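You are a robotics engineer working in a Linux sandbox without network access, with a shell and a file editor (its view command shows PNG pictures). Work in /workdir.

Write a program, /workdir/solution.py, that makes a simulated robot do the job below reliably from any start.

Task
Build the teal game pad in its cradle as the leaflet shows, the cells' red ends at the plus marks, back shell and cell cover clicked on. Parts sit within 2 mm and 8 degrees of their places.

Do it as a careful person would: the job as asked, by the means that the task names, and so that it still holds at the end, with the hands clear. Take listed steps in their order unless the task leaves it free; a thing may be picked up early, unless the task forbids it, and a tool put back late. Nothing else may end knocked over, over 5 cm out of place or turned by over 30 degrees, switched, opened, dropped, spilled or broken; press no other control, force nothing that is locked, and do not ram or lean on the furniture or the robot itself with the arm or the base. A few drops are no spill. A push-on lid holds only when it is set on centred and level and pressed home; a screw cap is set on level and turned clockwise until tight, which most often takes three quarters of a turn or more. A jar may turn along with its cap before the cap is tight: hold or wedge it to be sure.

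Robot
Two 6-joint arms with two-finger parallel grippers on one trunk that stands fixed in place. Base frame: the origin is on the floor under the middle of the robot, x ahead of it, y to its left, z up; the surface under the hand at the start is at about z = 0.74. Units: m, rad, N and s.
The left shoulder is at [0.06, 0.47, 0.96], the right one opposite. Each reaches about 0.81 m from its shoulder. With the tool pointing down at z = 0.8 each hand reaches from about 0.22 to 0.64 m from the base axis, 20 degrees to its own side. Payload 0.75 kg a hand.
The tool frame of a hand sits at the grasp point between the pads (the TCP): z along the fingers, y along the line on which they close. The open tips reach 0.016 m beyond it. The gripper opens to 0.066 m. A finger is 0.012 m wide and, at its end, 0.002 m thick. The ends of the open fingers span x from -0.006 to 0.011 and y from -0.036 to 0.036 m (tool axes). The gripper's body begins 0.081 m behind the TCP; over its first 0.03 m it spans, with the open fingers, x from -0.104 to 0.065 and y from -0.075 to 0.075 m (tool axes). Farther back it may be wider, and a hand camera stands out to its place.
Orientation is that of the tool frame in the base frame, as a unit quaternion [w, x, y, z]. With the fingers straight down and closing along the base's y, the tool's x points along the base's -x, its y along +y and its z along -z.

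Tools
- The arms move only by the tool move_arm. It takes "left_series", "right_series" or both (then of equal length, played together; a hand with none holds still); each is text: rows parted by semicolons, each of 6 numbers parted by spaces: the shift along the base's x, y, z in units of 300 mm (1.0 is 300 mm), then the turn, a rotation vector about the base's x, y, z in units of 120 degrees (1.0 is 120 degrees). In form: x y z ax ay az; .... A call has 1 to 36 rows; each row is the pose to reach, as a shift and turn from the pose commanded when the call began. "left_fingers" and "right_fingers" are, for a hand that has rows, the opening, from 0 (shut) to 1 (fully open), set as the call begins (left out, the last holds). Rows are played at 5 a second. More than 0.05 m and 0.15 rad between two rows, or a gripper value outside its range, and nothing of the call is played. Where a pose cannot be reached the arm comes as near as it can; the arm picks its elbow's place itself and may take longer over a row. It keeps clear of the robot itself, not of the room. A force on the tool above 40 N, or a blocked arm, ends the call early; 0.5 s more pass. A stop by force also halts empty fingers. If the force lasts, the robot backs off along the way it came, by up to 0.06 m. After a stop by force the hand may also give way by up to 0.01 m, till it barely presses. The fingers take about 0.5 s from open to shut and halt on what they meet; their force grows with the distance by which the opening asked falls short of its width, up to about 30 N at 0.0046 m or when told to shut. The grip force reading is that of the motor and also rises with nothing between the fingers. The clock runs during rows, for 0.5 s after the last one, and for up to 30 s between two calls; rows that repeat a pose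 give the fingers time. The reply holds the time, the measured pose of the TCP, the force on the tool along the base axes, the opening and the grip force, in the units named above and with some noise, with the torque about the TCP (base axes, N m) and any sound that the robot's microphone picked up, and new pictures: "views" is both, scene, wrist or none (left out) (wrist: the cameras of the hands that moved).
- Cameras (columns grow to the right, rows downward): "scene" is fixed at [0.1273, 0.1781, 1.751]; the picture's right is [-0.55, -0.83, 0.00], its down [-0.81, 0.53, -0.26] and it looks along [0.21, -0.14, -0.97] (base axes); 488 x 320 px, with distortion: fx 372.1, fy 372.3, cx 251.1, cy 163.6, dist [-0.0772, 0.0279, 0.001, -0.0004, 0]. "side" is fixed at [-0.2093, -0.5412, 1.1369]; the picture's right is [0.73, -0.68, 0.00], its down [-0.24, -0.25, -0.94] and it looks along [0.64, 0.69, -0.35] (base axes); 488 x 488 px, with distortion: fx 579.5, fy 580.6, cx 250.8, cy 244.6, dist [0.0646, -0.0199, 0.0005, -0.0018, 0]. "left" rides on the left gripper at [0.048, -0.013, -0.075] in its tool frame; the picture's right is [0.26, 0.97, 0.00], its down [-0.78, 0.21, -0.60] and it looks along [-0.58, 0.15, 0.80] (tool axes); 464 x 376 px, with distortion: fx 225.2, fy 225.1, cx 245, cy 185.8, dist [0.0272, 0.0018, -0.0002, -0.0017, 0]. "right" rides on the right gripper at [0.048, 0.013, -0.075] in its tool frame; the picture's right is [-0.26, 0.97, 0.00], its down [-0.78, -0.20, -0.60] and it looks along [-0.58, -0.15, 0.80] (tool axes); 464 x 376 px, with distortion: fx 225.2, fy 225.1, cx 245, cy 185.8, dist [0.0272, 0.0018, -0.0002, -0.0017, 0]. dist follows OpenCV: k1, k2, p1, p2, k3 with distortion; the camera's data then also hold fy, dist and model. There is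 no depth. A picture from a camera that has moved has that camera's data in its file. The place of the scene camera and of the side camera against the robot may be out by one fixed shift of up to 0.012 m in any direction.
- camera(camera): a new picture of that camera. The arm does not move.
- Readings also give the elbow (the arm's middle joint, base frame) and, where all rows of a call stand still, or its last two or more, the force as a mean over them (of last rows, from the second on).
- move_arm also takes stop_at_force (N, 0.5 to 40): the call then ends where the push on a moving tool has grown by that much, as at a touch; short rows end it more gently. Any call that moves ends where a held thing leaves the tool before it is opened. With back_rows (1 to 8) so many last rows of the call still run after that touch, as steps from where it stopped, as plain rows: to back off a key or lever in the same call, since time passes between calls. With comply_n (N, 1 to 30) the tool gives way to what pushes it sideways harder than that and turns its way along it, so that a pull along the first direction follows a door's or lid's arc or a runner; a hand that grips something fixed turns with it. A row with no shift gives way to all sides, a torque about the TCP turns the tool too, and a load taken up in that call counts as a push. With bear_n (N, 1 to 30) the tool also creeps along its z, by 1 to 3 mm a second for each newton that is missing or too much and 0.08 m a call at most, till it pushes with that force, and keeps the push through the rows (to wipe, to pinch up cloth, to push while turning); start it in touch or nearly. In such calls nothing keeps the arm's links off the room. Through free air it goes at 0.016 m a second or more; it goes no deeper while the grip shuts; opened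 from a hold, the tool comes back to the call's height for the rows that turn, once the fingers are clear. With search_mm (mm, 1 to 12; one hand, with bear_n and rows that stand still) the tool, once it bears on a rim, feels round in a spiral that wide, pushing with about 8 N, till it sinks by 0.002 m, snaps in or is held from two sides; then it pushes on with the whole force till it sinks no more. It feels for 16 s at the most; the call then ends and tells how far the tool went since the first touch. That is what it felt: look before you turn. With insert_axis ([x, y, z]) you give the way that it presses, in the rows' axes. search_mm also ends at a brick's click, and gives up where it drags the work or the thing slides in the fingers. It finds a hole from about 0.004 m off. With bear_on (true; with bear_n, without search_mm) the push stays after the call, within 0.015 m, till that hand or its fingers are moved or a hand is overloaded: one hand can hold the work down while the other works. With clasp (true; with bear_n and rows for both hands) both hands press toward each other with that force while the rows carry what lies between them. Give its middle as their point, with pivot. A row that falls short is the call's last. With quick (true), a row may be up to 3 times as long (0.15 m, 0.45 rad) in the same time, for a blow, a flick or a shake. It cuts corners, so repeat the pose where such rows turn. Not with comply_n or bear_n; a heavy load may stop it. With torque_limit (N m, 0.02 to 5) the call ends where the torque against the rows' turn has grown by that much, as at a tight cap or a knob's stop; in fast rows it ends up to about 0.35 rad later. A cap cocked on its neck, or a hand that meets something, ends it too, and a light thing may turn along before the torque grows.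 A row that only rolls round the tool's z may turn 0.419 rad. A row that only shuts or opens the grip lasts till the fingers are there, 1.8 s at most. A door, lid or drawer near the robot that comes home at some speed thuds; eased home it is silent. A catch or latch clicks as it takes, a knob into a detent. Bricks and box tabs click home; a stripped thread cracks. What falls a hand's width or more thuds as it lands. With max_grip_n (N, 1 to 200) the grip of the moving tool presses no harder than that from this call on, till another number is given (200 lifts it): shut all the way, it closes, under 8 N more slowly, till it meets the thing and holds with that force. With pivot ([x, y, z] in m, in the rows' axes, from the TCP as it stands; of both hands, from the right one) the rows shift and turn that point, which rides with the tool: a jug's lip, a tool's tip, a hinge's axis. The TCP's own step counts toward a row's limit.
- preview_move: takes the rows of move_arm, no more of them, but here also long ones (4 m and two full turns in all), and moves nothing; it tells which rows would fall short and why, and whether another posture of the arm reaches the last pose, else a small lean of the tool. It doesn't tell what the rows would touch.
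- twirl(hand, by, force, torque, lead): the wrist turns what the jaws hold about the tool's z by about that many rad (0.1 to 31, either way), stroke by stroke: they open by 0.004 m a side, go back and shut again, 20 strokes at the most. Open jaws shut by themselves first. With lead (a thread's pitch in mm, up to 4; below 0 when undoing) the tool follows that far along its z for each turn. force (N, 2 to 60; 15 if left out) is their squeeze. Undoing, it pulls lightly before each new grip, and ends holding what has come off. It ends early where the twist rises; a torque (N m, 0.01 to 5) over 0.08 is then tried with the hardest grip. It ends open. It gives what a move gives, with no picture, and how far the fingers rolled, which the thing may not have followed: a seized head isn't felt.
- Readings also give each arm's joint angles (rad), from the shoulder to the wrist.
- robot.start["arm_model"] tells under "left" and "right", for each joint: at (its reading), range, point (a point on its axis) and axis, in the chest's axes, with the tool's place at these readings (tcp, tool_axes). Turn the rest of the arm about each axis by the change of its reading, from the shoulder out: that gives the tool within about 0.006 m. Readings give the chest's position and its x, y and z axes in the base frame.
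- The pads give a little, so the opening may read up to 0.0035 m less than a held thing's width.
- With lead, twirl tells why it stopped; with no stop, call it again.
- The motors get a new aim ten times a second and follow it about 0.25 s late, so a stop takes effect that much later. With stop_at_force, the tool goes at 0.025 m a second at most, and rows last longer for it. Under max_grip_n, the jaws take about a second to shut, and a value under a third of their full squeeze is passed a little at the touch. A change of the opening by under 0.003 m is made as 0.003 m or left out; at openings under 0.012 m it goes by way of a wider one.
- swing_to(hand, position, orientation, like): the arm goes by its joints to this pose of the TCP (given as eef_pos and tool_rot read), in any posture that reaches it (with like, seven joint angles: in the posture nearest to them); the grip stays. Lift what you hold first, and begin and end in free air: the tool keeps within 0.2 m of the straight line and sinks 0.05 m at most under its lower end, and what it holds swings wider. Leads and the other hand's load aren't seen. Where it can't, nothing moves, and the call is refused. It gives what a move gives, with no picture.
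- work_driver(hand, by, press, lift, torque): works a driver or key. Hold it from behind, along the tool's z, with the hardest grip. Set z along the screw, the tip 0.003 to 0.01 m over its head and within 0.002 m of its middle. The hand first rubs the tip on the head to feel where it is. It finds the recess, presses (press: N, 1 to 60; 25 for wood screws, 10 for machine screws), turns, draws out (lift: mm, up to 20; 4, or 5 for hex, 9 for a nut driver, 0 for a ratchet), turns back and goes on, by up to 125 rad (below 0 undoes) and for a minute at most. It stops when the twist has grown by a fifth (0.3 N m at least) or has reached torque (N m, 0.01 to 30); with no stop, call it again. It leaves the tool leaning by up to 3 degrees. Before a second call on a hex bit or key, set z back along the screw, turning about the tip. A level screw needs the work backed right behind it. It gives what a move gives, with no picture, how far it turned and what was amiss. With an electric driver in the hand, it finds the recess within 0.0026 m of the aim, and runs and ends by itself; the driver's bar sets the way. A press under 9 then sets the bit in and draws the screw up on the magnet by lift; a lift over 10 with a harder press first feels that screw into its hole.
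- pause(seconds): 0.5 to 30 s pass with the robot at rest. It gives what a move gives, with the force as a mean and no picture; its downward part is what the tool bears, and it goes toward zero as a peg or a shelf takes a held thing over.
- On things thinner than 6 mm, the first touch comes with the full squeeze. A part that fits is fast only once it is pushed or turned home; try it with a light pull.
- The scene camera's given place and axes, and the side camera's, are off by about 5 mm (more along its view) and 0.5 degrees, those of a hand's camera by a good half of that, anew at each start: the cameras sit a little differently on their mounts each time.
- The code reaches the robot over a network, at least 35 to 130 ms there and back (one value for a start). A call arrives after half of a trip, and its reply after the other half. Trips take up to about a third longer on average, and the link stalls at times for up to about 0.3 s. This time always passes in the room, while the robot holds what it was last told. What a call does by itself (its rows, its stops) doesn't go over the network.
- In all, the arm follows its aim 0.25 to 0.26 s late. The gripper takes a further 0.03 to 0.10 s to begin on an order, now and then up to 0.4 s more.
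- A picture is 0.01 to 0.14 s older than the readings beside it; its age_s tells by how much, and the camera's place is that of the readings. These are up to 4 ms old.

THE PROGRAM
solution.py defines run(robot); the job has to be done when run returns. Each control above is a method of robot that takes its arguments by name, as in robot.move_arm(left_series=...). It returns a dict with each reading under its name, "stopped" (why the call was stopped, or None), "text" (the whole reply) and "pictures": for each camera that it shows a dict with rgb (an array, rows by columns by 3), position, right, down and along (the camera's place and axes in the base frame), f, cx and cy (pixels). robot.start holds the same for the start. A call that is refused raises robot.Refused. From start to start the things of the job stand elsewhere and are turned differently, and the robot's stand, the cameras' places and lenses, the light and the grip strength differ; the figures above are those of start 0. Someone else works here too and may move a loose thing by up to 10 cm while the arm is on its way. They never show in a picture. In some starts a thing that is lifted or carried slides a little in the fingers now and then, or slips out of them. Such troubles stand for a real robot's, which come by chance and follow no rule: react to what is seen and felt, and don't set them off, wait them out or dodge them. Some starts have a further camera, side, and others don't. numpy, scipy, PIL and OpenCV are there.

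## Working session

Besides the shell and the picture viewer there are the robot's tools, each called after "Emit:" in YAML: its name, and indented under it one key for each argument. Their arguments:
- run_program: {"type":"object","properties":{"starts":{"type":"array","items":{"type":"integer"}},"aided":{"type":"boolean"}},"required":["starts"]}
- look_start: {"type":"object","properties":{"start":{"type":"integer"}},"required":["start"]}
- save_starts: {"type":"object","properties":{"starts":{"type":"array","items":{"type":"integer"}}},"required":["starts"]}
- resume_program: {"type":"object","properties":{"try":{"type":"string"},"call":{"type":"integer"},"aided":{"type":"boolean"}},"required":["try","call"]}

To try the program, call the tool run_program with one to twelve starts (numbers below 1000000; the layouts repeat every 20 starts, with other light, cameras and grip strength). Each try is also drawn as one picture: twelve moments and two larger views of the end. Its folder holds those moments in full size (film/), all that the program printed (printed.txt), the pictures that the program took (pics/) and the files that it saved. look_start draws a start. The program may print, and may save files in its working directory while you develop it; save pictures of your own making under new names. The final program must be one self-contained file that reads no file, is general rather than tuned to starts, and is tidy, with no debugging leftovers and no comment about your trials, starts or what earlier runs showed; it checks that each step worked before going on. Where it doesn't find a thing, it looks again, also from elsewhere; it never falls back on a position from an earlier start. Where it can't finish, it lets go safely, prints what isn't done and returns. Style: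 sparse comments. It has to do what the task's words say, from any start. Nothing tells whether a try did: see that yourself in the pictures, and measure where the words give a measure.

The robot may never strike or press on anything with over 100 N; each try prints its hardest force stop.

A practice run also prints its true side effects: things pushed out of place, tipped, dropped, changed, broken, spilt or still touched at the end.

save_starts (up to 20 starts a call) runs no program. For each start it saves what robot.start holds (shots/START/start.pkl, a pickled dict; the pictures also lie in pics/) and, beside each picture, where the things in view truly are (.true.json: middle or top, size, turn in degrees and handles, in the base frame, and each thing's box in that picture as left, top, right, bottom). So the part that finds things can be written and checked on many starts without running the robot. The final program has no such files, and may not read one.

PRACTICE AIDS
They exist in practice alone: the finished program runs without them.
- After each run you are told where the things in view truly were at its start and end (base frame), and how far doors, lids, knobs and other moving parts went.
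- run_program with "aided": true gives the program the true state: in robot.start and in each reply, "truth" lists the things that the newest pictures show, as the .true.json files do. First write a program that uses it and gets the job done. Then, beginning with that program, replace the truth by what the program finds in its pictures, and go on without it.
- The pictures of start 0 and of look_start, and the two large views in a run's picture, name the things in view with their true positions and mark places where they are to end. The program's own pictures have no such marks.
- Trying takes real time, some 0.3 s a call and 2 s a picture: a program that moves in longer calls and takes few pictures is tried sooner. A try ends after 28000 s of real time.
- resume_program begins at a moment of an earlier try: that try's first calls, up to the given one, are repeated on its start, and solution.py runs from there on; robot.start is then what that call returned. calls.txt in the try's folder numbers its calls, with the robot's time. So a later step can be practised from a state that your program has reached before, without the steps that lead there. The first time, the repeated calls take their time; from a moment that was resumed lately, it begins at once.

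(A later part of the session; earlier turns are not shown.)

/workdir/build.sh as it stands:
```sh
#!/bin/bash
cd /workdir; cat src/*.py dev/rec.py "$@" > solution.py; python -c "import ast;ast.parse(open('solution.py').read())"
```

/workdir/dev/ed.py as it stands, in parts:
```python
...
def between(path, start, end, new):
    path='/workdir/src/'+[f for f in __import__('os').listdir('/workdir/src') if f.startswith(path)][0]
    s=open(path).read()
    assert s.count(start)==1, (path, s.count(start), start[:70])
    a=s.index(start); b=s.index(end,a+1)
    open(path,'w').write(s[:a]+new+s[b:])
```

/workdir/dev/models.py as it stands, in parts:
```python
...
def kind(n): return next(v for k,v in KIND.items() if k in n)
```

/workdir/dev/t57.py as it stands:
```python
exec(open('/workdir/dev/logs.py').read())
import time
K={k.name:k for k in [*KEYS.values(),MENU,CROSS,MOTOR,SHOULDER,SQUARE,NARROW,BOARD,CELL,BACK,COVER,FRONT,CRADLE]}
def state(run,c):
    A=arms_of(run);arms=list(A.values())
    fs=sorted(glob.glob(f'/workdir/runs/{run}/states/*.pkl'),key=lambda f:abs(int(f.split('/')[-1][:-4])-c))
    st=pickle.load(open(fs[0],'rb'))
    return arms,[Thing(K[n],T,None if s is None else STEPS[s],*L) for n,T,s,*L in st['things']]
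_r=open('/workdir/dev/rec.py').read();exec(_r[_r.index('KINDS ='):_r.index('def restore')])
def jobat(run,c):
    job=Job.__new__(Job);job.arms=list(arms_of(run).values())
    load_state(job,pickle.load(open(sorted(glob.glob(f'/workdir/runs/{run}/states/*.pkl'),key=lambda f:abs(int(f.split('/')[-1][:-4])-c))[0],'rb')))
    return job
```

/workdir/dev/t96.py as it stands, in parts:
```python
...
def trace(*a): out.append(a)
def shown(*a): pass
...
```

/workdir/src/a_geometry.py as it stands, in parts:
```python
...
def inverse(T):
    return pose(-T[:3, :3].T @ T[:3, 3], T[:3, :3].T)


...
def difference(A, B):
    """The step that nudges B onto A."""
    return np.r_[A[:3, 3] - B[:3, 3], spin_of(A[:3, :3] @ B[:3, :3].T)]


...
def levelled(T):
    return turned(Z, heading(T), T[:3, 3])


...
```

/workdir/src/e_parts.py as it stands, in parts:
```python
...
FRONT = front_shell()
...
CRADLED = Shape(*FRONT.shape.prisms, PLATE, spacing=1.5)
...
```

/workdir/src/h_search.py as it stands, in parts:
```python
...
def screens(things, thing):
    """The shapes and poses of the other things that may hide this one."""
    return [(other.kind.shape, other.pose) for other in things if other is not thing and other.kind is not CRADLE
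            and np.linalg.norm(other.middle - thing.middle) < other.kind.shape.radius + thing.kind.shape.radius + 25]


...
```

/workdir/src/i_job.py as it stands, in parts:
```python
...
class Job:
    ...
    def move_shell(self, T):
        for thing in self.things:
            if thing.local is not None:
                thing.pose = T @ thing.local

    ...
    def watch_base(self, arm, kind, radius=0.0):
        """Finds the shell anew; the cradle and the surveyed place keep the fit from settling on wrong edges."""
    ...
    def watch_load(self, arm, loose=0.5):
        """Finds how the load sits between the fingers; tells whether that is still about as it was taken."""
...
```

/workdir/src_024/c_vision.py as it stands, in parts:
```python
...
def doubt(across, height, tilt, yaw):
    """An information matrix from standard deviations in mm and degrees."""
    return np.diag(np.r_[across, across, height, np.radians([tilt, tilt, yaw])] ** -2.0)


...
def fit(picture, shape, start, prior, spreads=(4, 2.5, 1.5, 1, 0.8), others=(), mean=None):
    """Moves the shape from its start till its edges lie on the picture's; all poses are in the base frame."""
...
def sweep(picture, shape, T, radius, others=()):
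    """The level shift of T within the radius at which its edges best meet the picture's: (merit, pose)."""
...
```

```bash
cd /workdir && cat src/i_job.py | sed -n 1,330p
```

```text
# ---------------------------------------------------------------- the job

SHELL_FLOOR = TABLE + 14.6
EMPTY = 0.8
OVERVIEW = ((270, 330, -15), (420, 330, -10), (540, 330, 5), (520, 130, 10), (420, 90, -10), (270, 90, -15))
SHELL_VIEWS = ((50, 10, 0, 210), (165, 10, 15, 180), (100, 0, -20, 160), (-20, -15, -15, 160), (-85, 0, 20, 170), (-160, 20, 0, 160))
CHECK_VIEWS = ((180, 27), (0, 38), (90, 36), (-90, 36))
SURVEY = ((150, 270), (0, 270), (-150, 270), (-150, 130), (-150, 0), (150, 130), (150, 0),
          (170, -140), (170, -280), (110, -390), (0, -270), (-20, -400), (-150, -400), (-150, -270), (-150, -140), (0, -140))


def slanted(azimuth, slant):
    return spin(Z * np.radians(azimuth)) @ spin(-Y * np.radians(slant)) @ -Z


def landmark(find):
    kind, T = find.thing.kind, settled(find.thing)
    return T, looseness(kind, T, 30, 0.5, 0.2, 10), [seen for seen in find.sightings if seen.support > 0.45]


def repose(views):
    for view in views:
        view.pose = view.arm.tool_at(view.q) @ view.arm.mount


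class Insertion:
    """Steers a load into its seat by eye; where it lands on a rim, it is wiggled under a light push.

    Shifts are given outward from the arm's shoulder and across that."""

    def __init__(self, job, arm, step, seat):
        self.job, self.arm, self.step, self.seat, self.thing = job, arm, step, seat, arm.load
        outward = unit((carry(job.front.pose, seat[:3, 3]) - arm.shoulder) * (1, 1, 0))
        self.axes, self.at = np.c_[outward, np.cross(Z, outward), Z], None

    def tool(self, height, shift=(-0.3, 0), turn=(0, 0, 0)):
        return nudged(self.job.front.pose @ self.seat, np.r_[self.axes @ (*shift, height), turn]) @ inverse(self.arm.hold)

    def hover(self, height):
        return self.tool(self.step.stroke + height)

    def look(self, radius=0.0):
        """How far the load is off its seat."""
        if not self.job.watch_load(self.arm) and radius:
            raise Setback(f'the {self.thing.kind.name} slid in the fingers')
        self.job.watch_base(self.arm, self.step.base, radius)
        error = difference(self.thing.pose, self.job.front.pose @ self.seat)
        trace('  ' + __import__('sys')._getframe(1).f_code.co_name.upper(), self.thing.kind.name, np.r_[error[:3] @ self.axes, error[3:] * 57], self.arm.force @ self.axes)  # dev
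        self.at = error[:3] @ self.axes
        return self.at

    def wiggle(self, height, count):
        kind, slack, phase = self.thing.kind, self.step.slack, np.arange(1, 33) / 32
        swell = np.sin(np.pi * phase) ** 0.6
        sways = np.c_[(-1) ** count * (1 + 0.5 * count) * np.sin(2 * np.pi * phase), (4 + count) * swell * np.sin(10 * np.pi * phase)]
        twist = 0.07 * count if kind is CROSS else min(0.05, 0.7 / kind.shape.radius) * (kind.turns != ROUND)
        turns = np.outer(twist * swell * np.sin(7 * np.pi * phase), Z)
        tools = [self.tool(max(height - drop, slack - 2), *sway) for drop, *sway in zip(1.8 + 1.7 * phase, sways, turns)]
        tools += [self.tool(max(height - drop, slack - 3), (0, 0)) for drop in (3.8, 4.4)]
        self.arm.follow(list(self.arm.joints_for(np.array(tools))), free=False, look=True)
        return self.look()

    def lower(self, height):
        self.arm.go(self.tool(height), 1, rest=2, free=False, look=True)
        return self.look()

    def drive(self, height, newtons):
        self.arm.go(self.tool(max(height - 4, -1)), 1, free=False)
        self.arm.push(newtons, look=True)
        return self.look()

    def sink(self):
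        """Tells whether the load went in."""
        step = self.step
        height, stalls, entered = step.stroke + 1.5, 0, step.stroke - 0.9 if step.fit == 'tight' else 0.45 * step.stroke
        for _ in range(8):
            aim = height - 4 if height > step.slack + 4.5 else step.slack - 1
            before, (*aside, height) = height, self.wiggle(height, stalls) if stalls else self.lower(aim)
            stalls = 0 if height < (before - 1.2 if stalls else aim + 1.4) else stalls + 1
            enough = entered if stalls or step.fit == 'tight' else step.slack + 1.2
            if height < enough or stalls > (0 if step.fit == 'snap' else 2) or np.hypot(*aside) > 3.8:
                break
        for newtons in (15, 23, 31) if step.fit == 'tight' and height < step.stroke - 0.3 and np.hypot(*aside) < 1.8 else ():
            *aside, height = self.drive(height, newtons)
            if not 1.2 < height < entered:
                break
        return np.hypot(*aside) < 3 and (step.fit == 'snap' or height < max(entered, 0.6 * step.stroke))

    def run(self):
        arm, hides_base = self.arm, self.thing.kind is BACK
        if hides_base:
            arm.travel(shifted(self.hover(27), -50 * X), look=True)
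            self.look(5)
        arm.travel(self.hover(22), look=True)
        self.look(0 if hides_base else 5)
        for attempt in range(5):
            if attempt:
                arm.relax()
                arm.go(lifted(arm.tool, 8), 2, free=False)
                arm.go(self.hover(14), 3, look=True)
                self.look(3)
            for height in (9, 5, 1.5):
                arm.go(self.hover(height), 4 if height > 5 else 1.5, look=True)
                self.look()
            if self.sink():
                return
        raise Setback(f'the {self.thing.kind.name} does not go in')


class Hooking(Insertion):
    """A shoulder key dips its low corner into the notch, is drawn against the wall, then along it, then down.

    Shifts are given toward the key's low side and away from the shell."""

    def __init__(self, job, arm, step, seat):
        super().__init__(job, arm, step, seat)
        self.axes = job.front.pose[:3, :3] * (arm.sign, 1, 1)

    def hover(self, height):
        inward = 0.25 * min(height, 12) + 0.3
        return self.tool(self.step.stroke + height, (inward - 3.2, 1.5 - inward), np.radians(-1.2 * self.arm.sign) * Z)

    def slide(self, *target, sway=0.0):
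        phase = np.linspace(0, 1, 25 if sway else 3 + int(np.linalg.norm(target - self.at)))[1:]
        tools = []
        for (*shift, height), wave in zip(self.at + np.outer(phase, target - self.at), sway * np.sin(6 * np.pi * phase)):
            turn = np.radians((1.2 + 0.5 * wave) * Z + np.clip(6.5 - height, 0, 3) * self.axes[:, 1])
            tools.append(self.tool(height, np.add(shift, wave), -self.arm.sign * turn))
        self.arm.follow(self.arm.creep(tools), rest=2, free=False, look=True)
        return self.look()

    def sink(self):
        any(self.slide(-3.2, 1.5, height)[2] < 10.2 for height in (9.1, 7.9, 6.7))
        if self.at[2] > 11.8 or self.slide(-2.2, -2.3, 8.3)[1] < -1.9:
            return False
        if self.at[2] > 8.4 and not any(self.slide(-2.5, -1.3, height)[2] < 8.4 for height in (6.9, 5.5, 4.1)):
            return False
        if not any(self.slide(along, -1.4, 6.3)[0] > -1.2 for along in (1.5, 3)):
            return False
        sway = 0
        for _ in range(5):
            along, out, height = self.at
            if height < 3.1 or sway > 3 or max(abs(along), abs(out)) > 2.2:
                break
            sway += 1.5 * (self.slide(along + 0.4, out - 0.5, max(height - 5, 1 - sway / 2), sway=sway)[2] > height - 1.5)
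        return self.at[2] < 4.8 and abs(self.at[1]) < 2.2


class Job:
    def __init__(self, robot):
        self.robot = robot
        self.arms = [Arm(robot, side) for side in ('left', 'right')]
        self.busy = self.front = self.surveyed = self.mat = self.bare = self.grasp = self.width = None
        self.things, self.last_seen = [], {}

    # ------------------------------------------------------------ looking

    def use(self, arm):
        if self.busy not in (None, arm):
            self.busy.travel(self.busy.home)
        self.busy = arm

    def view_from(self, arm, T):
        self.use(arm)
        arm.travel(T, look=True, opening=FULL_GAP)
        return arm.picture

    def view_of(self, target, distance=160, ray=slanted(0, 12)):
        options = [(*viewpoint(arm, target, distance, ray), arm) for arm in self.arms]
        _, T, arm = min(options, key=lambda option: option[0] + 0.7 * (option[2] is not self.busy))
        return self.view_from(arm, T)

    def survey(self):
        """Calibrates the arms and cameras on the front shell and on the parts that it finds."""
        for arm in self.arms:
            arm.swing(arm.joints_for(arm.home))
        views = []
        for arm in self.arms[::-1]:
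            own = [self.view_from(arm, aimed((x, -arm.sign * y, 925), 0, lean)) for x, y, lean in OVERVIEW]
            arm.mount = measure_mount(own, arm.nominal_mount)
            for view in own:
                mask_fingers(view, arm.mount, view.gap)
            views += own
        repose(views)
        self.set_mat(views)
        shell = self.find_shell(views)
        for x, y in SURVEY:
            views.append(self.view_of(np.r_[self.mat + (x, y), TABLE], 190))
        balance(views, self.mat)
        self.things = [self.front, Thing(CRADLE, self.front.pose, local=np.eye(4))]
        marks = find_parts(views, self.mat, self.things, [[SQUARE, CELL, CROSS, MOTOR, KEYS['pink'], KEYS['purple']]])
        self.surveyed = levelled(calibrate(self.arms, [shell] + [landmark(find) for find in marks if find.score > 0.45])[0])
        self.move_shell(self.surveyed)
        trace('calib2', self.front.pose[:3, 3], heading(self.front.pose), [a.errors * 1000 for a in self.arms])  # dev
        repose(views)
        self.set_mat(views)
        groups = [[BACK], [BOARD, SQUARE, COVER], [NARROW, CELL, CROSS], [SHOULDER, MOTOR, MENU, *KEYS.values()]]
        for find in find_parts(views, self.mat, self.things, groups):
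            find.thing.sure = find.score > 0.46
            self.things.append(find.thing)
        dump(what='survey', mat=self.mat, front=self.front.pose, things=[(t.kind.name, t.pose) for t in self.things], arms=[(a.mount, a.errors) for a in self.arms])  # dev

    def set_mat(self, views):
        balance(views, self.arms[0].mat)
        self.mat, self.bare = find_mat(views)
        for arm in self.arms:
            arm.mat = self.mat

    def find_shell(self, views):
        """Looks at the front shell from all round with both hands and returns it as a landmark."""
        area = np.linalg.norm(BENCH - self.mat, axis=2) < 65
        spots = likely_spots(views, FRONT, [lifted(np.eye(4), SHELL_FLOOR - TABLE)], area, 1)
        if not spots:
            raise Setback('the front shell is not on the mat')
        T = expected = turned(Z, -90, spots[0][0][:3, 3])
        trace('mat', self.mat, 'shell', T[:3, 3])  # dev
        prior, seen = doubt(30, 0.5, 0.1, 5), []
        for arm in self.arms:
            outward = np.degrees(np.arctan2(*(T[:3, 3] - arm.shoulder)[1::-1]))
            for roll, lean, side, distance in SHELL_VIEWS * 2:
                count = sum(s.picture.arm is arm for s in seen)
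                if count == len(SHELL_VIEWS):
                    break
                ray = spin(Z * np.radians(outward)) @ spin(X * np.radians(side)) @ slanted(0, lean + 15)
                view = self.view_from(arm, viewpoint(arm, T[:3, 3], distance, ray, outward + roll)[1])
                views.append(view)
                guesses = [lifted(T, rise) @ turned(Z, yaw) for yaw in ((-9, -6, -3, 0, 3, 6, 9) if count < 3 else (0,))
                           for rise in ((-10, 0, 10) if count < 1 else (0,))]
                start = max((sweep(view, FRONT.shape, U, 40 if count < 2 else 12) for U in guesses), key=lambda item: item[0])[1]
                sighting = fit(view, FRONT.shape, start, doubt(30, 30, 10, 10), (6, 4, 3, 2, 1.5, 1, 0.8, 0.8))
                trace('shell', arm.side, sighting.support, sighting.count)  # dev
                if sighting.support > 0.45 and sighting.count > 150:
                    seen.append(sighting)
                    T, = calibrate(self.arms, [(expected, prior, seen)])
            if count < 3:
                raise Setback('the front shell cannot be made out')
        repose(views)
        self.front = Thing(FRONT, T, local=np.eye(4))
        trace('calib', T[:3, 3], heading(T), [a.errors * 1000 for a in self.arms])  # dev
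        return expected, prior, seen

    def move_shell(self, T):
        for thing in self.things:
            if thing.local is not None:
                thing.pose = T @ thing.local

    def sight(self, picture, thing, prior, radius=0.0, mean=None):
        others = screens(self.things, thing)
        start = sweep(picture, thing.kind.shape, thing.pose, radius, others)[1] if radius else thing.pose
        seen = fit(picture, thing.kind.shape, start, prior, (3, 2, 1.5, 1, 0.8, 0.8), others, thing.pose if mean is None else mean)
        shown(seen, thing)  # dev
        return seen

    def watch_base(self, arm, kind, radius=0.0):
        """Finds the shell anew; the cradle and the surveyed place keep the fit from settling on wrong edges."""
        base = next(thing for thing in self.things if thing.kind is kind and thing.local is not None)
        picture, others, usual = arm.picture, screens(self.things, base), self.surveyed @ base.local
        shape, prior = CRADLED if kind is FRONT else kind.shape, doubt(3, 2, 0.3, 1) if radius else doubt(0.7, 0.5, 0.2, 0.3)

        def rough_fit(start):
            return fit(picture, shape, start, prior, (3, 2, 1.5, 1), others, levelled(start))

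        def worth(seen):
            return seen.support - 0.025 * max(np.linalg.norm(difference(seen.pose, usual)[:3]) - 1, 0) + 0.03 * (seen is tracked)

        rough = tracked = rough_fit(base.pose)
        if radius or worth(tracked) < 0.63:
            rough = max(tracked, rough_fit(usual), rough_fit(sweep(picture, shape, usual, radius + 4, others)[1]), key=worth)
        seen = fit(picture, kind.shape, rough.pose, prior, (1.5, 1, 0.8, 0.8), others, levelled(rough.pose))
        shown(seen, base)  # dev
        trace('   base', rough.support, seen.support, seen.count, difference(seen.pose, usual) * [1, 1, 1, 57, 57, 57])  # dev
        if worth(rough) > 0.33 and rough.count > 50:
            self.move_shell(seen.pose @ inverse(base.local))
        elif radius:
            self.move_shell(self.surveyed)

    def watch_load(self, arm, loose=0.5):
        """Finds how the load sits between the fingers; tells whether that is still about as it was taken."""
        thing, axes, expected = arm.load, both(arm.tool[:3, :3]), arm.tool @ arm.hold
        if arm.gap < EMPTY:
            raise Setback(f'the {thing.kind.name} left the fingers')

        def sight(turn, slack, twist, radius):
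            thing.pose = arm.tool @ turned(Y, turn, TIP) @ pose(-TIP) @ arm.hold
            prior = axes @ np.diag(np.r_[slack, 0.5, slack, np.radians([0.6, twist, 0.6])] ** -2.0) @ axes.T
            ray = np.r_[unit(thing.middle - arm.picture.pose[:3, 3]), 0, 0, 0]
            prior += looseness(thing.kind, thing.pose, 99, 99, 99, 99) + 40 * np.outer(ray, ray)
            return self.sight(arm.picture, thing, prior, radius)

        def slide(hold, grasp):
            return np.linalg.norm(difference(inverse(hold) @ pose(TIP), grasp @ pose(TIP)).reshape(2, 3), axis=1)

        def worth(seen):
            return seen.evidence - slide(inverse(arm.tool) @ seen.pose, inverse(arm.hold)) @ (0.4, 9)

        seen = sight(0, loose, 1, 0)
        if seen.support < 0.45:
            wide = max(sight(0, 3, 1.5, 4), sight(0, 4, 1.5, 13), *(sight(turn, 4, 5, 13) for turn in (-12, 12, -25, 25)), key=worth)
            if worth(wide) > 1.15 * seen.evidence + 6 and wide.support > seen.support + 0.04:
                seen = wide
        trace('   held', seen.support, seen.count, axes.T @ difference(seen.pose, expected) * [1, 1, 1, 57, 57, 57])  # dev
        thing.pose = seen.pose if seen.support > thing.kind.clarity else expected
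        arm.hold = inverse(arm.tool) @ thing.pose
        return seen.support > 0.24 and arm.holds(self.width) and (slide(arm.hold, self.grasp) < (3.5, 0.15)).all()

    def read_turn(self, thing):
        """The cross key shows its turn only by the square post on its back."""
        moment = 0
        for azimuth in (0, 120, 240):
            view = self.view_of(thing.middle, 125, slanted(azimuth, 13))
            seen = self.sight(view, thing, looseness(CROSS, thing.pose, 8, 0.5, 0.5, 1), 10)
            if seen.support > CROSS.clarity:
                thing.pose = seen.pose
                moment += squareness(view, seen.pose @ pose(17.5 * Z))
        trace('   turn', np.degrees(np.angle(moment)) / 4, abs(moment))  # dev
        thing.pose = thing.pose @ turned(Z, np.degrees(np.angle(moment)) / 4)

    def forget(self, thing):
        self.things.remove(thing)
        self.last_seen[thing.kind] = thing.middle

    def seek(self, kind, tries):
        """Looks for a part close to where it was last, then round about, then over the whole bench."""
        last, turn = self.last_seen.pop(kind, None), CHANCE.uniform(0, 360)
        near = np.r_[self.mat if last is None else last[:2], TABLE]
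        rounds = [(60, [(near, 150, slanted(turn + azimuth, 22)) for azimuth in (0, 120, 240)]),
                  (170, [(near + spin(Z * np.radians(turn + 60 * k)) @ X * 85, 170, slanted(turn, 12)) for k in range(6)]),
                  (999, [(np.r_[self.mat + at + CHANCE.uniform(-30, 30, 2), TABLE], 180, slanted(turn, 12)) for at in SURVEY])]
```

```bash
cd /workdir && cat src/i_job.py | sed -n 330,641p; cat dev/t96.py; cat dev/rec.py
```

```text
                  (999, [(np.r_[self.mat + at + CHANCE.uniform(-30, 30, 2), TABLE], 180, slanted(turn, 12)) for at in SURVEY])]
        rivals, views = (MENU, KEYS['white']) if kind in (MENU, KEYS['white']) else (kind,), []
        for radius, looks in rounds[2 * (last is None):]:
            views += [self.view_of(np.maximum(target, (TRUNK + 30, -999, 0)), *look) for target, *look in looks]
            balance(views, self.mat)
            area = search_area(self.mat, [thing for thing in self.things if thing.local is None])
            area *= np.linalg.norm(BENCH - near[:2], axis=2) < radius
            finds = [find for rival in rivals for anyhow in (False, True) for find in search(views, rival, self.things, area, anyhow)]
            finds = [find for find in assign(finds, self.things, needed) if find.thing.kind is kind]
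            trace('seek', kind.name, radius, *[f'{f.score:.2f}@{f.thing.middle.round()} up{f.thing.pose[2, 2]:.2f}' for f in finds[:3]])  # dev
            if finds and finds[0].score > max({60: 0.43, 170: 0.46, 999: 0.3}[radius] - 0.015 * tries, 0.27):
                finds[0].thing.sure = radius < 999 or finds[0].score > 0.5
                self.things.append(finds[0].thing)
                return finds[0].thing
        raise Setback(f'no {kind.name} is to be seen')

    def free_spots(self, thing):
        """Spots of bare mat with room for the thing and the fingers, each nearest to a handy place."""
        taken = cv2.blur(self.bare, (5, 5)) < 0.35
        taken |= (abs(BENCH - self.mat) > MAT / 2).any(2)
        for other in self.things:
            if other is not thing:
                taken[bench_cells(carry(other.pose, other.kind.shape.skin[0]))] = True
        room = PITCH * cv2.distanceTransform((~taken).astype(np.uint8), cv2.DIST_L2, 5)
        spots = BENCH[room >= min(thing.kind.shape.radius + 18, 0.9 * room.max())]
        return [spots[np.linalg.norm(spots - handy, axis=1).argmin()] for handy in ((310, 0), (350, 150), (350, -150), (450, 260), (450, -260))]

    # ------------------------------------------------------------ handling

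    def room(self, thing, tool, width):
        """The opening for which the fingers have room beside the thing."""
        return width + Relief([other for other in self.things if other is not thing], thing.middle).stroke(tool, width)

    def pick(self, plan):
        arm, thing, kind = plan.arm, plan.thing, plan.thing.kind
        self.use(arm)
        known = thing.pose = plan.pick @ inverse(plan.grasp)
        thing.local = None
        prior = looseness(kind, known, 8, *((2, 3) if kind is BOARD else (0.5, 0.5)), 8)
        top = carry(known, kind.shape.corners)[:, 2].max() - carry(plan.pick, TIP)[2]

        def look(radius):
            seen = self.sight(arm.picture, thing, prior, radius, known)
            trace('   see', seen.support, seen.count, difference(seen.pose, thing.pose) * [1, 1, 1, 57, 57, 57])  # dev
            if seen.support > kind.clarity and seen.count > 25:
                thing.pose = seen.pose
            elif radius > 2:
                self.forget(thing)
                raise Setback(f'the {kind.name} is not where it was')
            return both(arm.tool[:3, :3]).T @ difference(thing.pose @ plan.grasp, arm.tool)

        opening = self.room(thing, plan.pick, plan.width)
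        arm.travel(lifted(plan.pick, top + 28), look=True, opening=opening + 3, max_grip_n=kind.squeeze)
        look(10)
        if (np.linalg.norm(difference(thing.pose, known).reshape(2, 3), axis=1) > (7, 0.17)).any():
            return False
        for attempt in range(4):
            if attempt:
                arm.go(lifted(arm.tool, top + 14), 3, look=True)
                look(2)
            for height in (top + 8, top + 2.5, 0):
                arm.go(lifted(thing.pose @ plan.grasp, height), 4 if height > top + 5 else 1.5, free=height > 0, look=True, opening=opening)
                miss = look(2 * (height > top + 5))
            if (abs(miss[:3]) < np.array([1.2 + kind.shape.radius / 40, 2, 1.1]) * (1 + attempt / 4)).all():
                break
            trace('   miss', miss)  # dev
        arm.stay(6, opening=0)
        trace('   gap', arm.gap, plan.width, arm.reply[arm.side + '_grasp_force'], 'miss', miss * [1, 1, 1, 57, 57, 57])  # dev
        width = plan.width if plan.seats else min(kind.grasps[1], key=lambda width: abs(width - 1.3 - arm.gap))
        if not arm.holds(width) or abs(miss[2]) > 3:
            self.forget(thing)
            self.let_go(arm, max(arm.gap + 6, opening))
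            raise Setback(f'the grip on the {kind.name} failed')
        arm.load, arm.hold = thing, nudged(inverse(plan.grasp), miss * (1, 0, 1, 0, 1, 0))
        self.grasp, self.width = plan.grasp, width
        arm.go(lifted(arm.tool, 20), 6, look=True)
        self.watch_load(arm, 1)
        return True

    def let_go(self, arm, opening):
        arm.relax()
        arm.stay(4, opening=opening)
        if arm.gap < arm.opening - 1:
            trace('   blocked', arm.gap, arm.opening)  # dev
            arm.stay(3, opening=min(arm.opening - 3, arm.gap - 1))
        arm.load = None
        arm.go(lifted(arm.tool, 30), 5, free=False, look=True)

    def put_down(self, arm, goal):
        thing = arm.load
        arm.travel(lifted(goal @ inverse(arm.hold), 15), look=True)
        self.watch_load(arm)
        arm.go(lifted(goal @ inverse(arm.hold), 5), 2.5)
        arm.go(lifted(goal @ inverse(arm.hold), -1), 1.5, rest=2, free=False)
        thing.pose = shifted(goal, (arm.tool @ arm.hold - goal)[:3, 3] * (1, 1, 0))
        self.let_go(arm, self.room(thing, arm.tool, max(self.width, arm.gap)))

    def set_aside(self, arm):
        kind, spots = arm.load.kind, self.free_spots(arm.load)
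        rests = np.vstack([rest @ kind.symmetries[:1 if rest[2, 2] > 0.99 else None] for rest in kind.rests])
        goals = np.vstack([turned(Z, yaw, (*spot, TABLE)) @ rests for spot in spots for yaw in range(0, 360, 15)])
        tools = goals @ inverse(arm.hold)
        cost = np.minimum(strain(arm, tools) + strain(arm, lifted(tools, 65)), 99) + 10 * tools[:, 2, 2]
        cost += np.tile([kind.tumble(rest) / 12 for rest in rests], len(goals) // len(rests))
        cost += 200 * (carry_all(tools, HAND_CORNERS)[..., 2].min(1) < TABLE - 2)
        for share in np.array_split(np.arange(len(goals)), len(spots)):
            cost[share] += Relief([thing for thing in self.things if thing is not arm.load], goals[share[0], :3, 3]).clash(kind.shape, goals[share])
        self.put_down(arm, goals[cost.argmin()])

    def press(self, thing, newtons, whim):
        """Presses straight down on the middle of a part with the fingertips."""
        kind, anyhow = thing.kind, range(0, 360, 15)
        top = np.r_[thing.middle[:2], carry(thing.pose, kind.shape.corners)[:, 2].max() + 2.5]
        yaws, opening = {BACK: ((90, 270), FULL_GAP), CELL: ((0, 180), 4), COVER: (anyhow, 28), SQUARE: (anyhow, 16),
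                         NARROW: ((90, 270), 16), SHOULDER: ((90, 270), 4)}.get(kind, (anyhow, 3))
        tools = np.array([aimed(top, heading(self.front.pose) + yaw, lean) @ turned(X, side) @ pose(-TIP)
                          for yaw in yaws for lean in range(-40, 41, 4) for side in ((-20, -10, 0, 10, 20) if opening < 5 else (0,))])
        costs = np.array([strain(arm, lifted(tools, -20)) + strain(arm, lifted(tools, 40)) + 30 * tools[:, 2, 2] + (arm is not self.busy) for arm in self.arms])
        which, k = np.unravel_index((costs + whim * CHANCE.random(costs.shape)).argmin(), costs.shape)
        arm, local = self.arms[which], inverse(self.front.pose) @ tools[k]
        dip = top[2] - carry(tools[k], on_fingers(finger_section(TIP[2]), opening))[..., 2].min()
        self.use(arm)
        arm.travel(lifted(tools[k], dip + 25), look=True, opening=opening)
        self.watch_base(arm, {CELL: BOARD, BACK: BACK, COVER: BACK}.get(kind, FRONT), 4)
        for height in (10, 4, -1.5):
            arm.go(lifted(self.front.pose @ local, height + dip * (kind is not CELL)), 1.5 + height / 4 * (height > 0), free=height > 0)
        trace(' PRESS', kind.name, arm.side, angle(tools[k][:3, 2], -Z), dip)  # dev
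        with contextlib.suppress(Setback):
            arm.push(newtons)
        arm.travel(lifted(tools[k], dip + 30), look=True)

    def locate(self, view, base):
        """The view with its camera's pose in the shell's frame, as the base in the picture tells it."""
        self.watch_base(view.arm, base, 4)
        return view, inverse(self.front.pose) @ view.pose

    def misfit(self, thing, step, cameras):
        """Measures a part in the views; tells how far it is off its pose, in units of what may pass."""
        kind, others = thing.kind, screens(self.things, thing)
        for view, camera in cameras.items():
            view.pose = self.front.pose @ camera
        balance(list(cameras), self.mat)
        views = list(cameras) if len(cameras) <= 5 else ranked(list(cameras), thing.middle, kind.shape.radius, others)[:5]
        find = max((examine(views, kind, lifted(thing.pose, rise * step.stroke), others, 3, 5) for rise in (0, 0.5, 1)), key=lambda find: find.score)
        error = both(self.front.pose[:3, :3]).T @ difference(*(T @ pose(kind.shape.middle) for T in (find.thing.pose, thing.pose)))
        trace(' CHECK', kind.name, find.score, error * [1, 1, 1, 57, 57, 57], [round(float(s.support), 2) for s in find.sightings])  # dev
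        dump(what='check', kind=kind.name, error=error, score=find.score, cameras=list(cameras.values()))  # dev
        return find, error / np.r_[1.6, 1.6, 1.5, np.radians([11 if kind is SHOULDER else 6, 6, 6])]

    def inspect(self, thing, step, seat):
        """Looks at a part in its seat from several sides and returns its misfit."""
        thing.pose, thing.local, thing.sure = self.front.pose @ seat, seat, False
        cameras = dict([self.locate(self.busy.picture, step.base)])
        for pair in (CHECK_VIEWS[:2], CHECK_VIEWS[2:]):
            cameras.update(self.locate(self.view_of(thing.middle, 125, slanted(*look)), step.base) for look in pair)
            find, error = self.misfit(thing, step, cameras)
            if find.score > 0.45 and (np.delete(abs(error), [2] * (step.fit == 'snap')) < 0.75).all():
                break
        if find.score < 0.3:
            self.forget(thing)
            raise Setback(f'the {thing.kind.name} is not in its seat')
        thing.pose, thing.local, thing.sure = find.thing.pose, inverse(self.front.pose) @ find.thing.pose, True
        return error

    def review(self, kinds):
        """Makes sure that the seated parts of these kinds are still in place, before another one hides them."""
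        trace('REVIEW')  # dev
        cameras = dict(self.locate(self.view_of(carry(self.front.pose, (x, 5, 0)), 135, slanted(*look)), FRONT)
                       for x in (-45, 45) for look in CHECK_VIEWS)
        for thing in [thing for thing in self.things if thing.step and thing.kind in kinds]:
            find, error = self.misfit(thing, thing.step, cameras)
            if find.score < 0.25 or (abs(error) > 1.15).any():
                step, thing.step = thing.step, None
                self.view_of(thing.middle, 125)
                self.secure(thing, step, thing.local, self.snaps)

    def secure(self, thing, step, seat, snaps):
        """Checks the part in its seat, and presses it home where it lies true but high, or has not clicked."""
        for attempt in itertools.count():
            if step.fit == 'snap' and self.snaps > snaps:
                break
            error = self.inspect(thing, step, seat)
            if (abs(error) < 1).all() and (step.fit != 'snap' or attempt == 3):
                break
            entered = 1.5 * error[2] < step.stroke + {'loose': -1, 'tight': 0, 'snap': 2.5}[step.fit]
            if attempt == (1 if step.fit == 'loose' else 3) or thing.kind is BOARD or not entered or abs(np.delete(error, 2)).max() > 1.4:
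                raise Setback(f'the {thing.kind.name} does not sit right')
            self.press(thing, 11 if step.fit == 'loose' else 35, 3 * attempt)
        thing.step, thing.local = step, seat
        self.move_shell(self.front.pose)

    @property
    def snaps(self):
        return sum(arm.snaps for arm in self.arms)

    def place(self, plan, step):
        arm, thing, snaps = plan.arm, plan.thing, self.snaps
        goal = lifted(inverse(self.front.pose) @ plan.put @ inverse(plan.grasp), -step.slack)
        (Hooking if thing.kind is SHOULDER else Insertion)(self, arm, step, goal).run()
        self.let_go(arm, plan.width + 4 if thing.kind is SQUARE else self.room(thing, arm.tool, plan.width))
        self.secure(thing, step, step.nearest_seat(goal), snaps)

    def plan(self, thing, step, detour, whim):
        goals = np.array([step.goals(self.front.pose, arm) for arm in self.arms])
        return plan_transfer(self.arms, self.things, thing, goals, self.free_spots(thing), detour, whim)

    def relay(self, plan):
        fallen = plan.thing.kind.tumble(plan.pick @ inverse(plan.grasp)) > FALLEN
        self.put_down(plan.arm, plan.put @ inverse(plan.grasp))
        if fallen:
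            self.forget(plan.thing)

    def clear_away(self, things):
        """Moves the first of these loose things that can be moved to a free spot."""
        for thing in things:
            plan = self.plan(thing, next(step for step in STEPS if step.kind is thing.kind), -99, 1)
            told(plan)  # dev
            if np.isfinite(plan.cost) and not plan.seats:
                if self.pick(plan):
                    self.relay(plan)
                return

    def fetch(self, step, tries):
        """Looks for a part that is missing; it may lie in its seat, or under the board."""
        try:
            thing = self.seek(step.kind, tries)
        except Setback:
            self.clear_away([thing for thing in self.things if thing.kind is BOARD and not thing.step and thing.middle[2] > TABLE + 10])
            raise
        seat = step.nearest_seat(inverse(self.front.pose) @ thing.pose)
        if (abs(difference(self.front.pose @ seat, thing.pose)) < (3, 3, step.stroke + 3, 0.3, 0.3, 0.3)).all():
            self.secure(thing, step, seat, self.snaps)

    def advance(self, step, tries, setbacks):
        """Takes a part one leg nearer to its seat."""
        loose = [thing for thing in self.things if thing.kind is step.kind and not thing.step]
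        if not loose or step.kind in self.last_seen:
            return self.fetch(step, tries)
        loose = [thing for thing in loose if (abs(carry(inverse(self.front.pose), thing.middle)) < (95, 45, 99)).all()] or loose
        if step.kind is CROSS and loose[0].sure and loose[0].pose[2, 2] > 0.9:
            self.read_turn(loose[0])
        plan = min((self.plan(thing, step, 3 + setbacks, 0.5 * setbacks) for thing in loose), key=lambda plan: plan.cost + 3 * (not plan.thing.sure))
        told(plan)  # dev
        if not plan.thing.sure:
            self.forget(plan.thing)
        elif not np.isfinite(plan.cost):
            self.clear_away(obstacles(self.arms, self.things, plan.thing))
            self.forget(plan.thing)
            raise Setback(f'the {step.kind.name} cannot be reached')
        elif self.pick(plan):
            self.place(plan, step) if plan.seats else self.relay(plan)

    def recover(self):
        """Leaves the working hand empty, with its load put down or noted as lost."""
        arm = self.busy
        arm.stay(6)
        if arm.gap > EMPTY:
            self.set_aside(arm)
        else:
            arm.load.pose = arm.tool @ arm.hold
            self.forget(arm.load)
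            self.let_go(arm, self.width + 4)

    def open_steps(self):
        return [step for step in STEPS if not any(thing.step is step for thing in self.things)]

    def build(self):
        tries, setbacks, reviewed = dict.fromkeys(STEPS, 0), dict.fromkeys(STEPS, 0), set()
        while self.open_steps() and tries[step := self.open_steps()[0]] < 18:
            checkpoint(self)  # dev
            try:
                if self.busy.load:
                    self.recover()
                if step.hides and step not in reviewed:
                    self.review(step.hides)
                    reviewed.add(step)
                self.advance(step, tries[step], setbacks[step])
            except (Setback, self.robot.Refused) as setback:
                print(f'{step.kind.name}: {setback}')
                trace('SETBACK', setback)  # dev
                setbacks[step] += 1
                if setbacks[step] > 4: break  # dev
            tries[step] += 1

    def finish(self):
        """Lets go and takes the hands clear."""
        for arm in sorted(self.arms, key=lambda arm: arm is not self.busy):
            for _ in range(3):
                with contextlib.suppress(Setback, self.robot.Refused):
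                    if arm.load:
                        self.recover()
                    arm.travel(arm.home)
                    break


def run(robot):
    robot = Recorder(robot)  # dev
    job = Job(robot)
    if restore(job): job.survey = lambda: 0  # dev
    skip_steps()  # dev
    for _ in range(3):
        try:
            job.survey()
        except (Setback, robot.Refused) as setback:
            print(f'survey: {setback}')
        else:
            job.build()
            break
    job.finish()
    left = [step.kind.name for step in job.open_steps()]
    print('Not done: ' + ', '.join(left) if left else 'The game pad is built.')
    print('real', round(time.time() - _T0), 'cpu', round(time.process_time()), 'sim', job.busy.reply['clock'], 'MB', __import__('resource').getrusage(0).ru_maxrss // 1024)  # dev
exec(open('/workdir/dev/t57.py').read())
out=[]
def trace(*a): out.append(a)
def shown(*a): pass
run=sys.argv[1];anchor=levelled(jobat(run,0).front.pose);lo,hi=int(sys.argv[2]),int(sys.argv[3])
L=readlog(run);states=sorted(int(f.split('/')[-1][:-4]) for f in glob.glob(f'/workdir/runs/{run}/states/*.pkl'))
S=[l for l in L if l['what']=='sight'];last=anchor;lastc=-9;rows=[];T0=0
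fresh={int(m) for m in __import__('re').findall(r'\[(\d+)\]\s+RUN \w[\w ]+ \[[^\]]*? [2-9]\d\.',open(f'/workdir/runs/{run}/trace.txt').read())}
for c in sorted({l['call'] for l in S if l['kind']=='front shell' and lo<=l['call']<=hi}):
    old=max([m for m in S if m['kind']=='front shell' and m['call']==c],key=lambda m:m['support'])
    held=[m for m in S if m['kind']!='front shell' and m['call']==c]
    job=jobat(run,max(s for s in states if s<=c) if held else min([s for s in states if s>=c]+[states[-1]]));job.surveyed=anchor
    job.things=[t for t in job.things if t.local is not None]+[Thing(K[m['kind']],m['pose']) for m in held[-1:]]
    job.move_shell(last);a=job.arms[old['side']=='right'];a.picture=logpic(run,c,old['side'],L,old['mount'],old['camera'])
    radius=4 if not held or c-lastc>2 else 0
    t0=time.time();job.watch_base(a,FRONT,radius);T0+=time.time()-t0;last=job.front.pose;lastc=c
    rows.append((c,radius,old['support'],out[-1][1],out[-1][2],*difference(old['pose'],anchor)[:3],*difference(last,anchor)[:3]))
R=np.array(rows);d=np.linalg.norm(R[:,5:8]-R[:,8:11],axis=1);good=R[:,2]>.7
print(run,len(R),'ms',round(1000*T0/len(R)),'good old: median diff %.2f 90%% %.2f'%(np.median(d[good]),np.percentile(d[good],90)),'support old %.3f new %.3f'%(R[:,2].mean(),R[:,4].mean()),'far(>3) old',(np.linalg.norm(R[:,5:8],axis=1)>3).sum(),'new',(np.linalg.norm(R[:,8:11],axis=1)>3).sum())
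bad=R[(R[:,4]<R[:,2]-.06)&(d>1)&(np.linalg.norm(R[:,5:8],axis=1)<np.linalg.norm(R[:,8:11],axis=1)+1)]
for r in bad[:8]: print('  ',r.round(2))


import os, pickle, time
_T0 = time.time()
_CALLS = [0]
def trace(*a):
    with open('trace.txt', 'a') as f:
        with np.printoptions(precision=2, suppress=True, linewidth=200):
            print(f'[{_CALLS[0]}]', *[round(float(x), 2) if isinstance(x, (float, np.floating)) else x for x in a], file=f)
def dump(**k):
    with open('log.pkl', 'ab') as f: pickle.dump(dict(call=_CALLS[0], **k), f)
def record(arm, path, free):
    dump(what='follow', side=arm.side, path=np.array(path), free=free, q=arm.q, aim=arm.aim, seen=arm.picture is not None, errors=arm.errors.copy(), force=arm.force)
def slim(r):
    r = {k: v for k, v in r.items() if k not in ('text',)}
    if r.get('pictures'): r['pictures'] = {n: {k: v for k, v in p.items() if k != 'rgb'} for n, p in r['pictures'].items()}
    return r
class Recorder:
    def __init__(self, robot):
        self.robot, self.start, self.Refused = robot, robot.start, robot.Refused
        dump(what='start', reply=slim(robot.start))
    def __getattr__(self, name):
        def call(**k):
            r = getattr(self.robot, name)(**k); _CALLS[0] += 1
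            dump(what='call', name=name, args=k, reply=slim(r))
            extra = {k: v for k, v in r.items() if v and not k.startswith(('left_', 'right_', 'chest', 'clock', 'text', 'pictures', 'truth', 'stops so')) and 'joints allow' not in k}
            if extra: trace(extra)
            return r
        return call
def shown(sighting, thing, why=''):
    dump(what='sight', side=sighting.picture.arm.side, kind=thing.kind.name, camera=sighting.camera, pose=sighting.pose, support=sighting.support, count=sighting.count, why=why, mount=sighting.picture.arm.mount, gap=sighting.picture.gap)

KINDS = {k.name: k for k in [*KEYS.values(), MENU, CROSS, MOTOR, SHOULDER, SQUARE, NARROW, BOARD, CELL, BACK, COVER, FRONT, CRADLE]}
_ARM = ('mount', 'errors', 'encoder_bias', 'drift_doubt', 'opening', 'hold', 'aim', 'astray', 'mat', 'q')
def checkpoint(job):
    state = dict(clock=job.busy.reply['clock'], busy=job.arms.index(job.busy), mat=job.mat, bare=(job.bare * 255).astype(np.uint8), width=job.width, grasp=job.grasp, surveyed=job.surveyed,
                 things=[(t.kind.name, t.pose, STEPS.index(t.step) if t.step else None, t.local, t.sure) for t in job.things],
                 last={k.name: v for k, v in job.last_seen.items()},
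                 arms=[({k: getattr(a, k) for k in _ARM}, job.things.index(a.load) if a.load else None) for a in job.arms])
    os.makedirs('states', exist_ok=True)
    with open(f'states/{_CALLS[0]}.pkl', 'wb') as f: pickle.dump(state, f)
def load_state(job, state):
    job.things = [Thing(KINDS[n], T, None if s is None else STEPS[s], *L) for n, T, s, *L in state['things']]
    job.front, job.mat, job.bare, job.width = job.things[0], state['mat'], state['bare'].astype(np.float32) / 255, state['width']
    job.grasp = state.get('grasp'); job.surveyed = state.get('surveyed', levelled(job.front.pose))
    job.busy, job.last_seen = job.arms[state['busy']], {KINDS[k]: v for k, v in state['last'].items()}
    for a, (d, load) in zip(job.arms, state['arms']):
        a.__dict__.update(d); a.load = None if load is None else job.things[load]
def restore(job):
    if job.robot.start['clock'] < 1: return False
    import glob
    s = os.getcwd().split('_start')[-1].split('_')[0]
    for f in sorted(glob.glob(f'../*_start{s}*/states/*.pkl'), reverse=True):
        state = pickle.load(open(f, 'rb'))
        if abs(state['clock'] - job.robot.start['clock']) < 0.02:
            load_state(job, state); _CALLS[0] = int(os.path.basename(f)[:-4]); trace('restored', f); return True
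    raise SystemExit('no state')
def skip_steps():
    n = int(os.getcwd().split('_start')[-1].split('_')[0])
    todo = {1: STEPS[4:], 2: STEPS[14:], 3: STEPS[7:11] + STEPS[14:], 4: STEPS[9:11] + STEPS[14:], 5: STEPS[9:11]}.get(n // 100, STEPS)
    Job.open_steps = lambda self: [step for step in todo if not any(thing.step is step for thing in self.things)]
def told(plan):
    trace('STEP', plan.thing.kind.name, plan.arm.side, plan.cost, 'seat' if plan.seats else 'relay', 'lean', angle(plan.pick[:3, 2], -Z), angle(plan.put[:3, 2], -Z), plan.thing.middle, 'width', plan.width, plan.thing.sure, 'at', carry(plan.grasp, TIP))
```

```bash
cd /workdir && cat dev/ed.py && python - <<'E'
exec(open('dev/ed.py').read())
between('src/i_job.py','    def watch_base(self','    def watch_load(self','''    def watch_base(self, arm, kind, radius=0.0):
        """Finds the shell anew; the cradle and the surveyed place keep the fit from settling on wrong edges."""
        base = next(thing for thing in self.things if thing.kind is kind and thing.local is not None)
        picture, others, usual = arm.picture, screens(self.things, base), self.surveyed @ base.local
        whole, prior = CRADLED if kind is FRONT else kind.shape, doubt(3, 2, 0.3, 1) if radius else doubt(0.7, 0.5, 0.2, 0.3)

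        def fitted(shape, start, *spreads):
            return fit(picture, shape, start, prior, spreads, others, levelled(start))

        def apart(seen, T):
            return np.linalg.norm(difference(seen.pose, T)[:3])

        def worth(seen):
            return seen.support - 0.025 * max(apart(seen, usual) - 1, 0)

        seen = fitted(kind.shape, base.pose, 3, 2, 1.5, 1, 0.8, 0.8)
        if radius or worth(seen) < 0.66:
            starts = base.pose, usual, sweep(picture, whole, usual, radius + 4, others)[1]
            rough = max((fitted(whole, start, 3, 2, 1.5, 1) for start in starts), key=worth)
            fine = fitted(kind.shape, rough.pose, 1.5, 1, 0.8, 0.8)
            if apart(seen, fine.pose) > 2.5 or worth(fine) > worth(seen):
                seen = fine
        shown(seen, base)  # dev
        trace('   base', seen.support, seen.support, seen.count, difference(seen.pose, usual) * [1, 1, 1, 57, 57, 57])  # dev
        if worth(seen) > 0.33 and seen.count > 40:
            self.move_shell(seen.pose @ inverse(base.local))
        elif radius:
            self.move_shell(self.surveyed)

''')
E
./build.sh; (python dev/t96.py 027_start65 0 9999 & python dev/t96.py 027_start70 0 9999; wait)
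```

```text
def sub(path, old, new):
    path='/workdir/src/'+[f for f in __import__('os').listdir('/workdir/src') if f.startswith(path)][0]
    s=open(path).read()
    assert s.count(old)==1, (path, s.count(old), old[:70])
    open(path,'w').write(s.replace(old,new))
def between(path, start, end, new):
    path='/workdir/src/'+[f for f in __import__('os').listdir('/workdir/src') if f.startswith(path)][0]
    s=open(path).read()
    assert s.count(start)==1, (path, s.count(start), start[:70])
    a=s.index(start); b=s.index(end,a+1)
    open(path,'w').write(s[:a]+new+s[b:])
027_start70 241 ms 210 good old: median diff 0.02 90% 0.13 support old 0.675 new 0.693 far(>3) old 26 new 3
   [658.     4.     0.75   0.75   0.66   1.05  -0.76  -0.11   1.07   1.1    0.14]
   [707.     4.     0.64   0.62   0.57   0.53  -1.5    0.2    0.61   0.04   0.12]
027_start65 353 ms 183 good old: median diff 0.02 90% 0.31 support old 0.683 new 0.714 far(>3) old 165 new 0
   [389.     0.     0.76   0.53   0.68   0.62  -0.98   0.46   0.01  -0.22  -0.34]
   [390.     0.     0.79   0.58   0.66   0.62  -0.75   0.56   0.03   0.15  -0.23]
   [391.     0.     0.77   0.55   0.59   0.54  -1.1    0.48  -0.35  -0.07  -0.73]
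   [529.     0.     0.78   0.61   0.64   0.52  -0.93   0.67  -0.13  -1.23  -0.53]
   [530.     0.     0.79   0.59   0.62   0.71  -0.91   0.59   0.08  -1.22  -0.6 ]
   [531.     0.     0.77   0.54   0.6    1.14  -0.48   0.7    0.42  -0.97  -0.5 ]
   [532.     0.     0.78   0.64   0.62   1.4   -0.27   0.66   0.74  -0.81  -0.46]
   [533.     0.     0.8    0.67   0.63   1.32  -0.27   0.86   0.8   -1.18  -0.04]Traceback (most recent call last):
  File "<stdin>", line 2, in <module>
  File "<string>", line 7, in between
IndexError: list index out of range
```

```bash
cd /workdir && python - <<'E'
exec(open('dev/ed.py').read())
between('i','    def watch_base(self','    def watch_load(self','''    def watch_base(self, arm, kind, radius=0.0):
        """Finds the shell anew; the cradle and the surveyed place keep the fit from settling on wrong edges."""
        base = next(thing for thing in self.things if thing.kind is kind and thing.local is not None)
        picture, others, usual = arm.picture, screens(self.things, base), self.surveyed @ base.local
        whole, prior = CRADLED if kind is FRONT else kind.shape, doubt(3, 2, 0.3, 1) if radius else doubt(0.7, 0.5, 0.2, 0.3)

        def fitted(shape, start, *spreads):
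            return fit(picture, shape, start, prior, spreads, others, levelled(start))

        def apart(seen, T):
            return np.linalg.norm(difference(seen.pose, T)[:3])

        def worth(seen):
            return seen.support - 0.025 * max(apart(seen, usual) - 1, 0)

        seen = fitted(kind.shape, base.pose, 3, 2, 1.5, 1, 0.8, 0.8)
        if radius or worth(seen) < 0.66:
            starts = base.pose, usual, sweep(picture, whole, usual, radius + 4, others)[1]
            rough = max((fitted(whole, start, 3, 2, 1.5, 1) for start in starts), key=worth)
            fine = fitted(kind.shape, rough.pose, 1.5, 1, 0.8, 0.8)
            if apart(seen, fine.pose) > 2.5 or worth(fine) > worth(seen):
                seen = fine
        shown(seen, base)  # dev
        trace('   base', seen.support, seen.support, seen.count, difference(seen.pose, usual) * [1, 1, 1, 57, 57, 57])  # dev
        if worth(seen) > 0.33 and seen.count > 40:
            self.move_shell(seen.pose @ inverse(base.local))
        elif radius:
            self.move_shell(self.surveyed)

''')
E
./build.sh; (python dev/t96.py 027_start65 0 9999 & python dev/t96.py 027_start70 0 9999; wait)
```

```text
027_start70 241 ms 247 good old: median diff 0.00 90% 0.06 support old 0.675 new 0.698 far(>3) old 26 new 2
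   [658.     4.     0.75   0.65   0.65   1.05  -0.76  -0.11   1.07   1.07   0.09]
027_start65 353 ms 163 good old: median diff 0.01 90% 0.06 support old 0.683 new 0.744 far(>3) old 165 new 0
```

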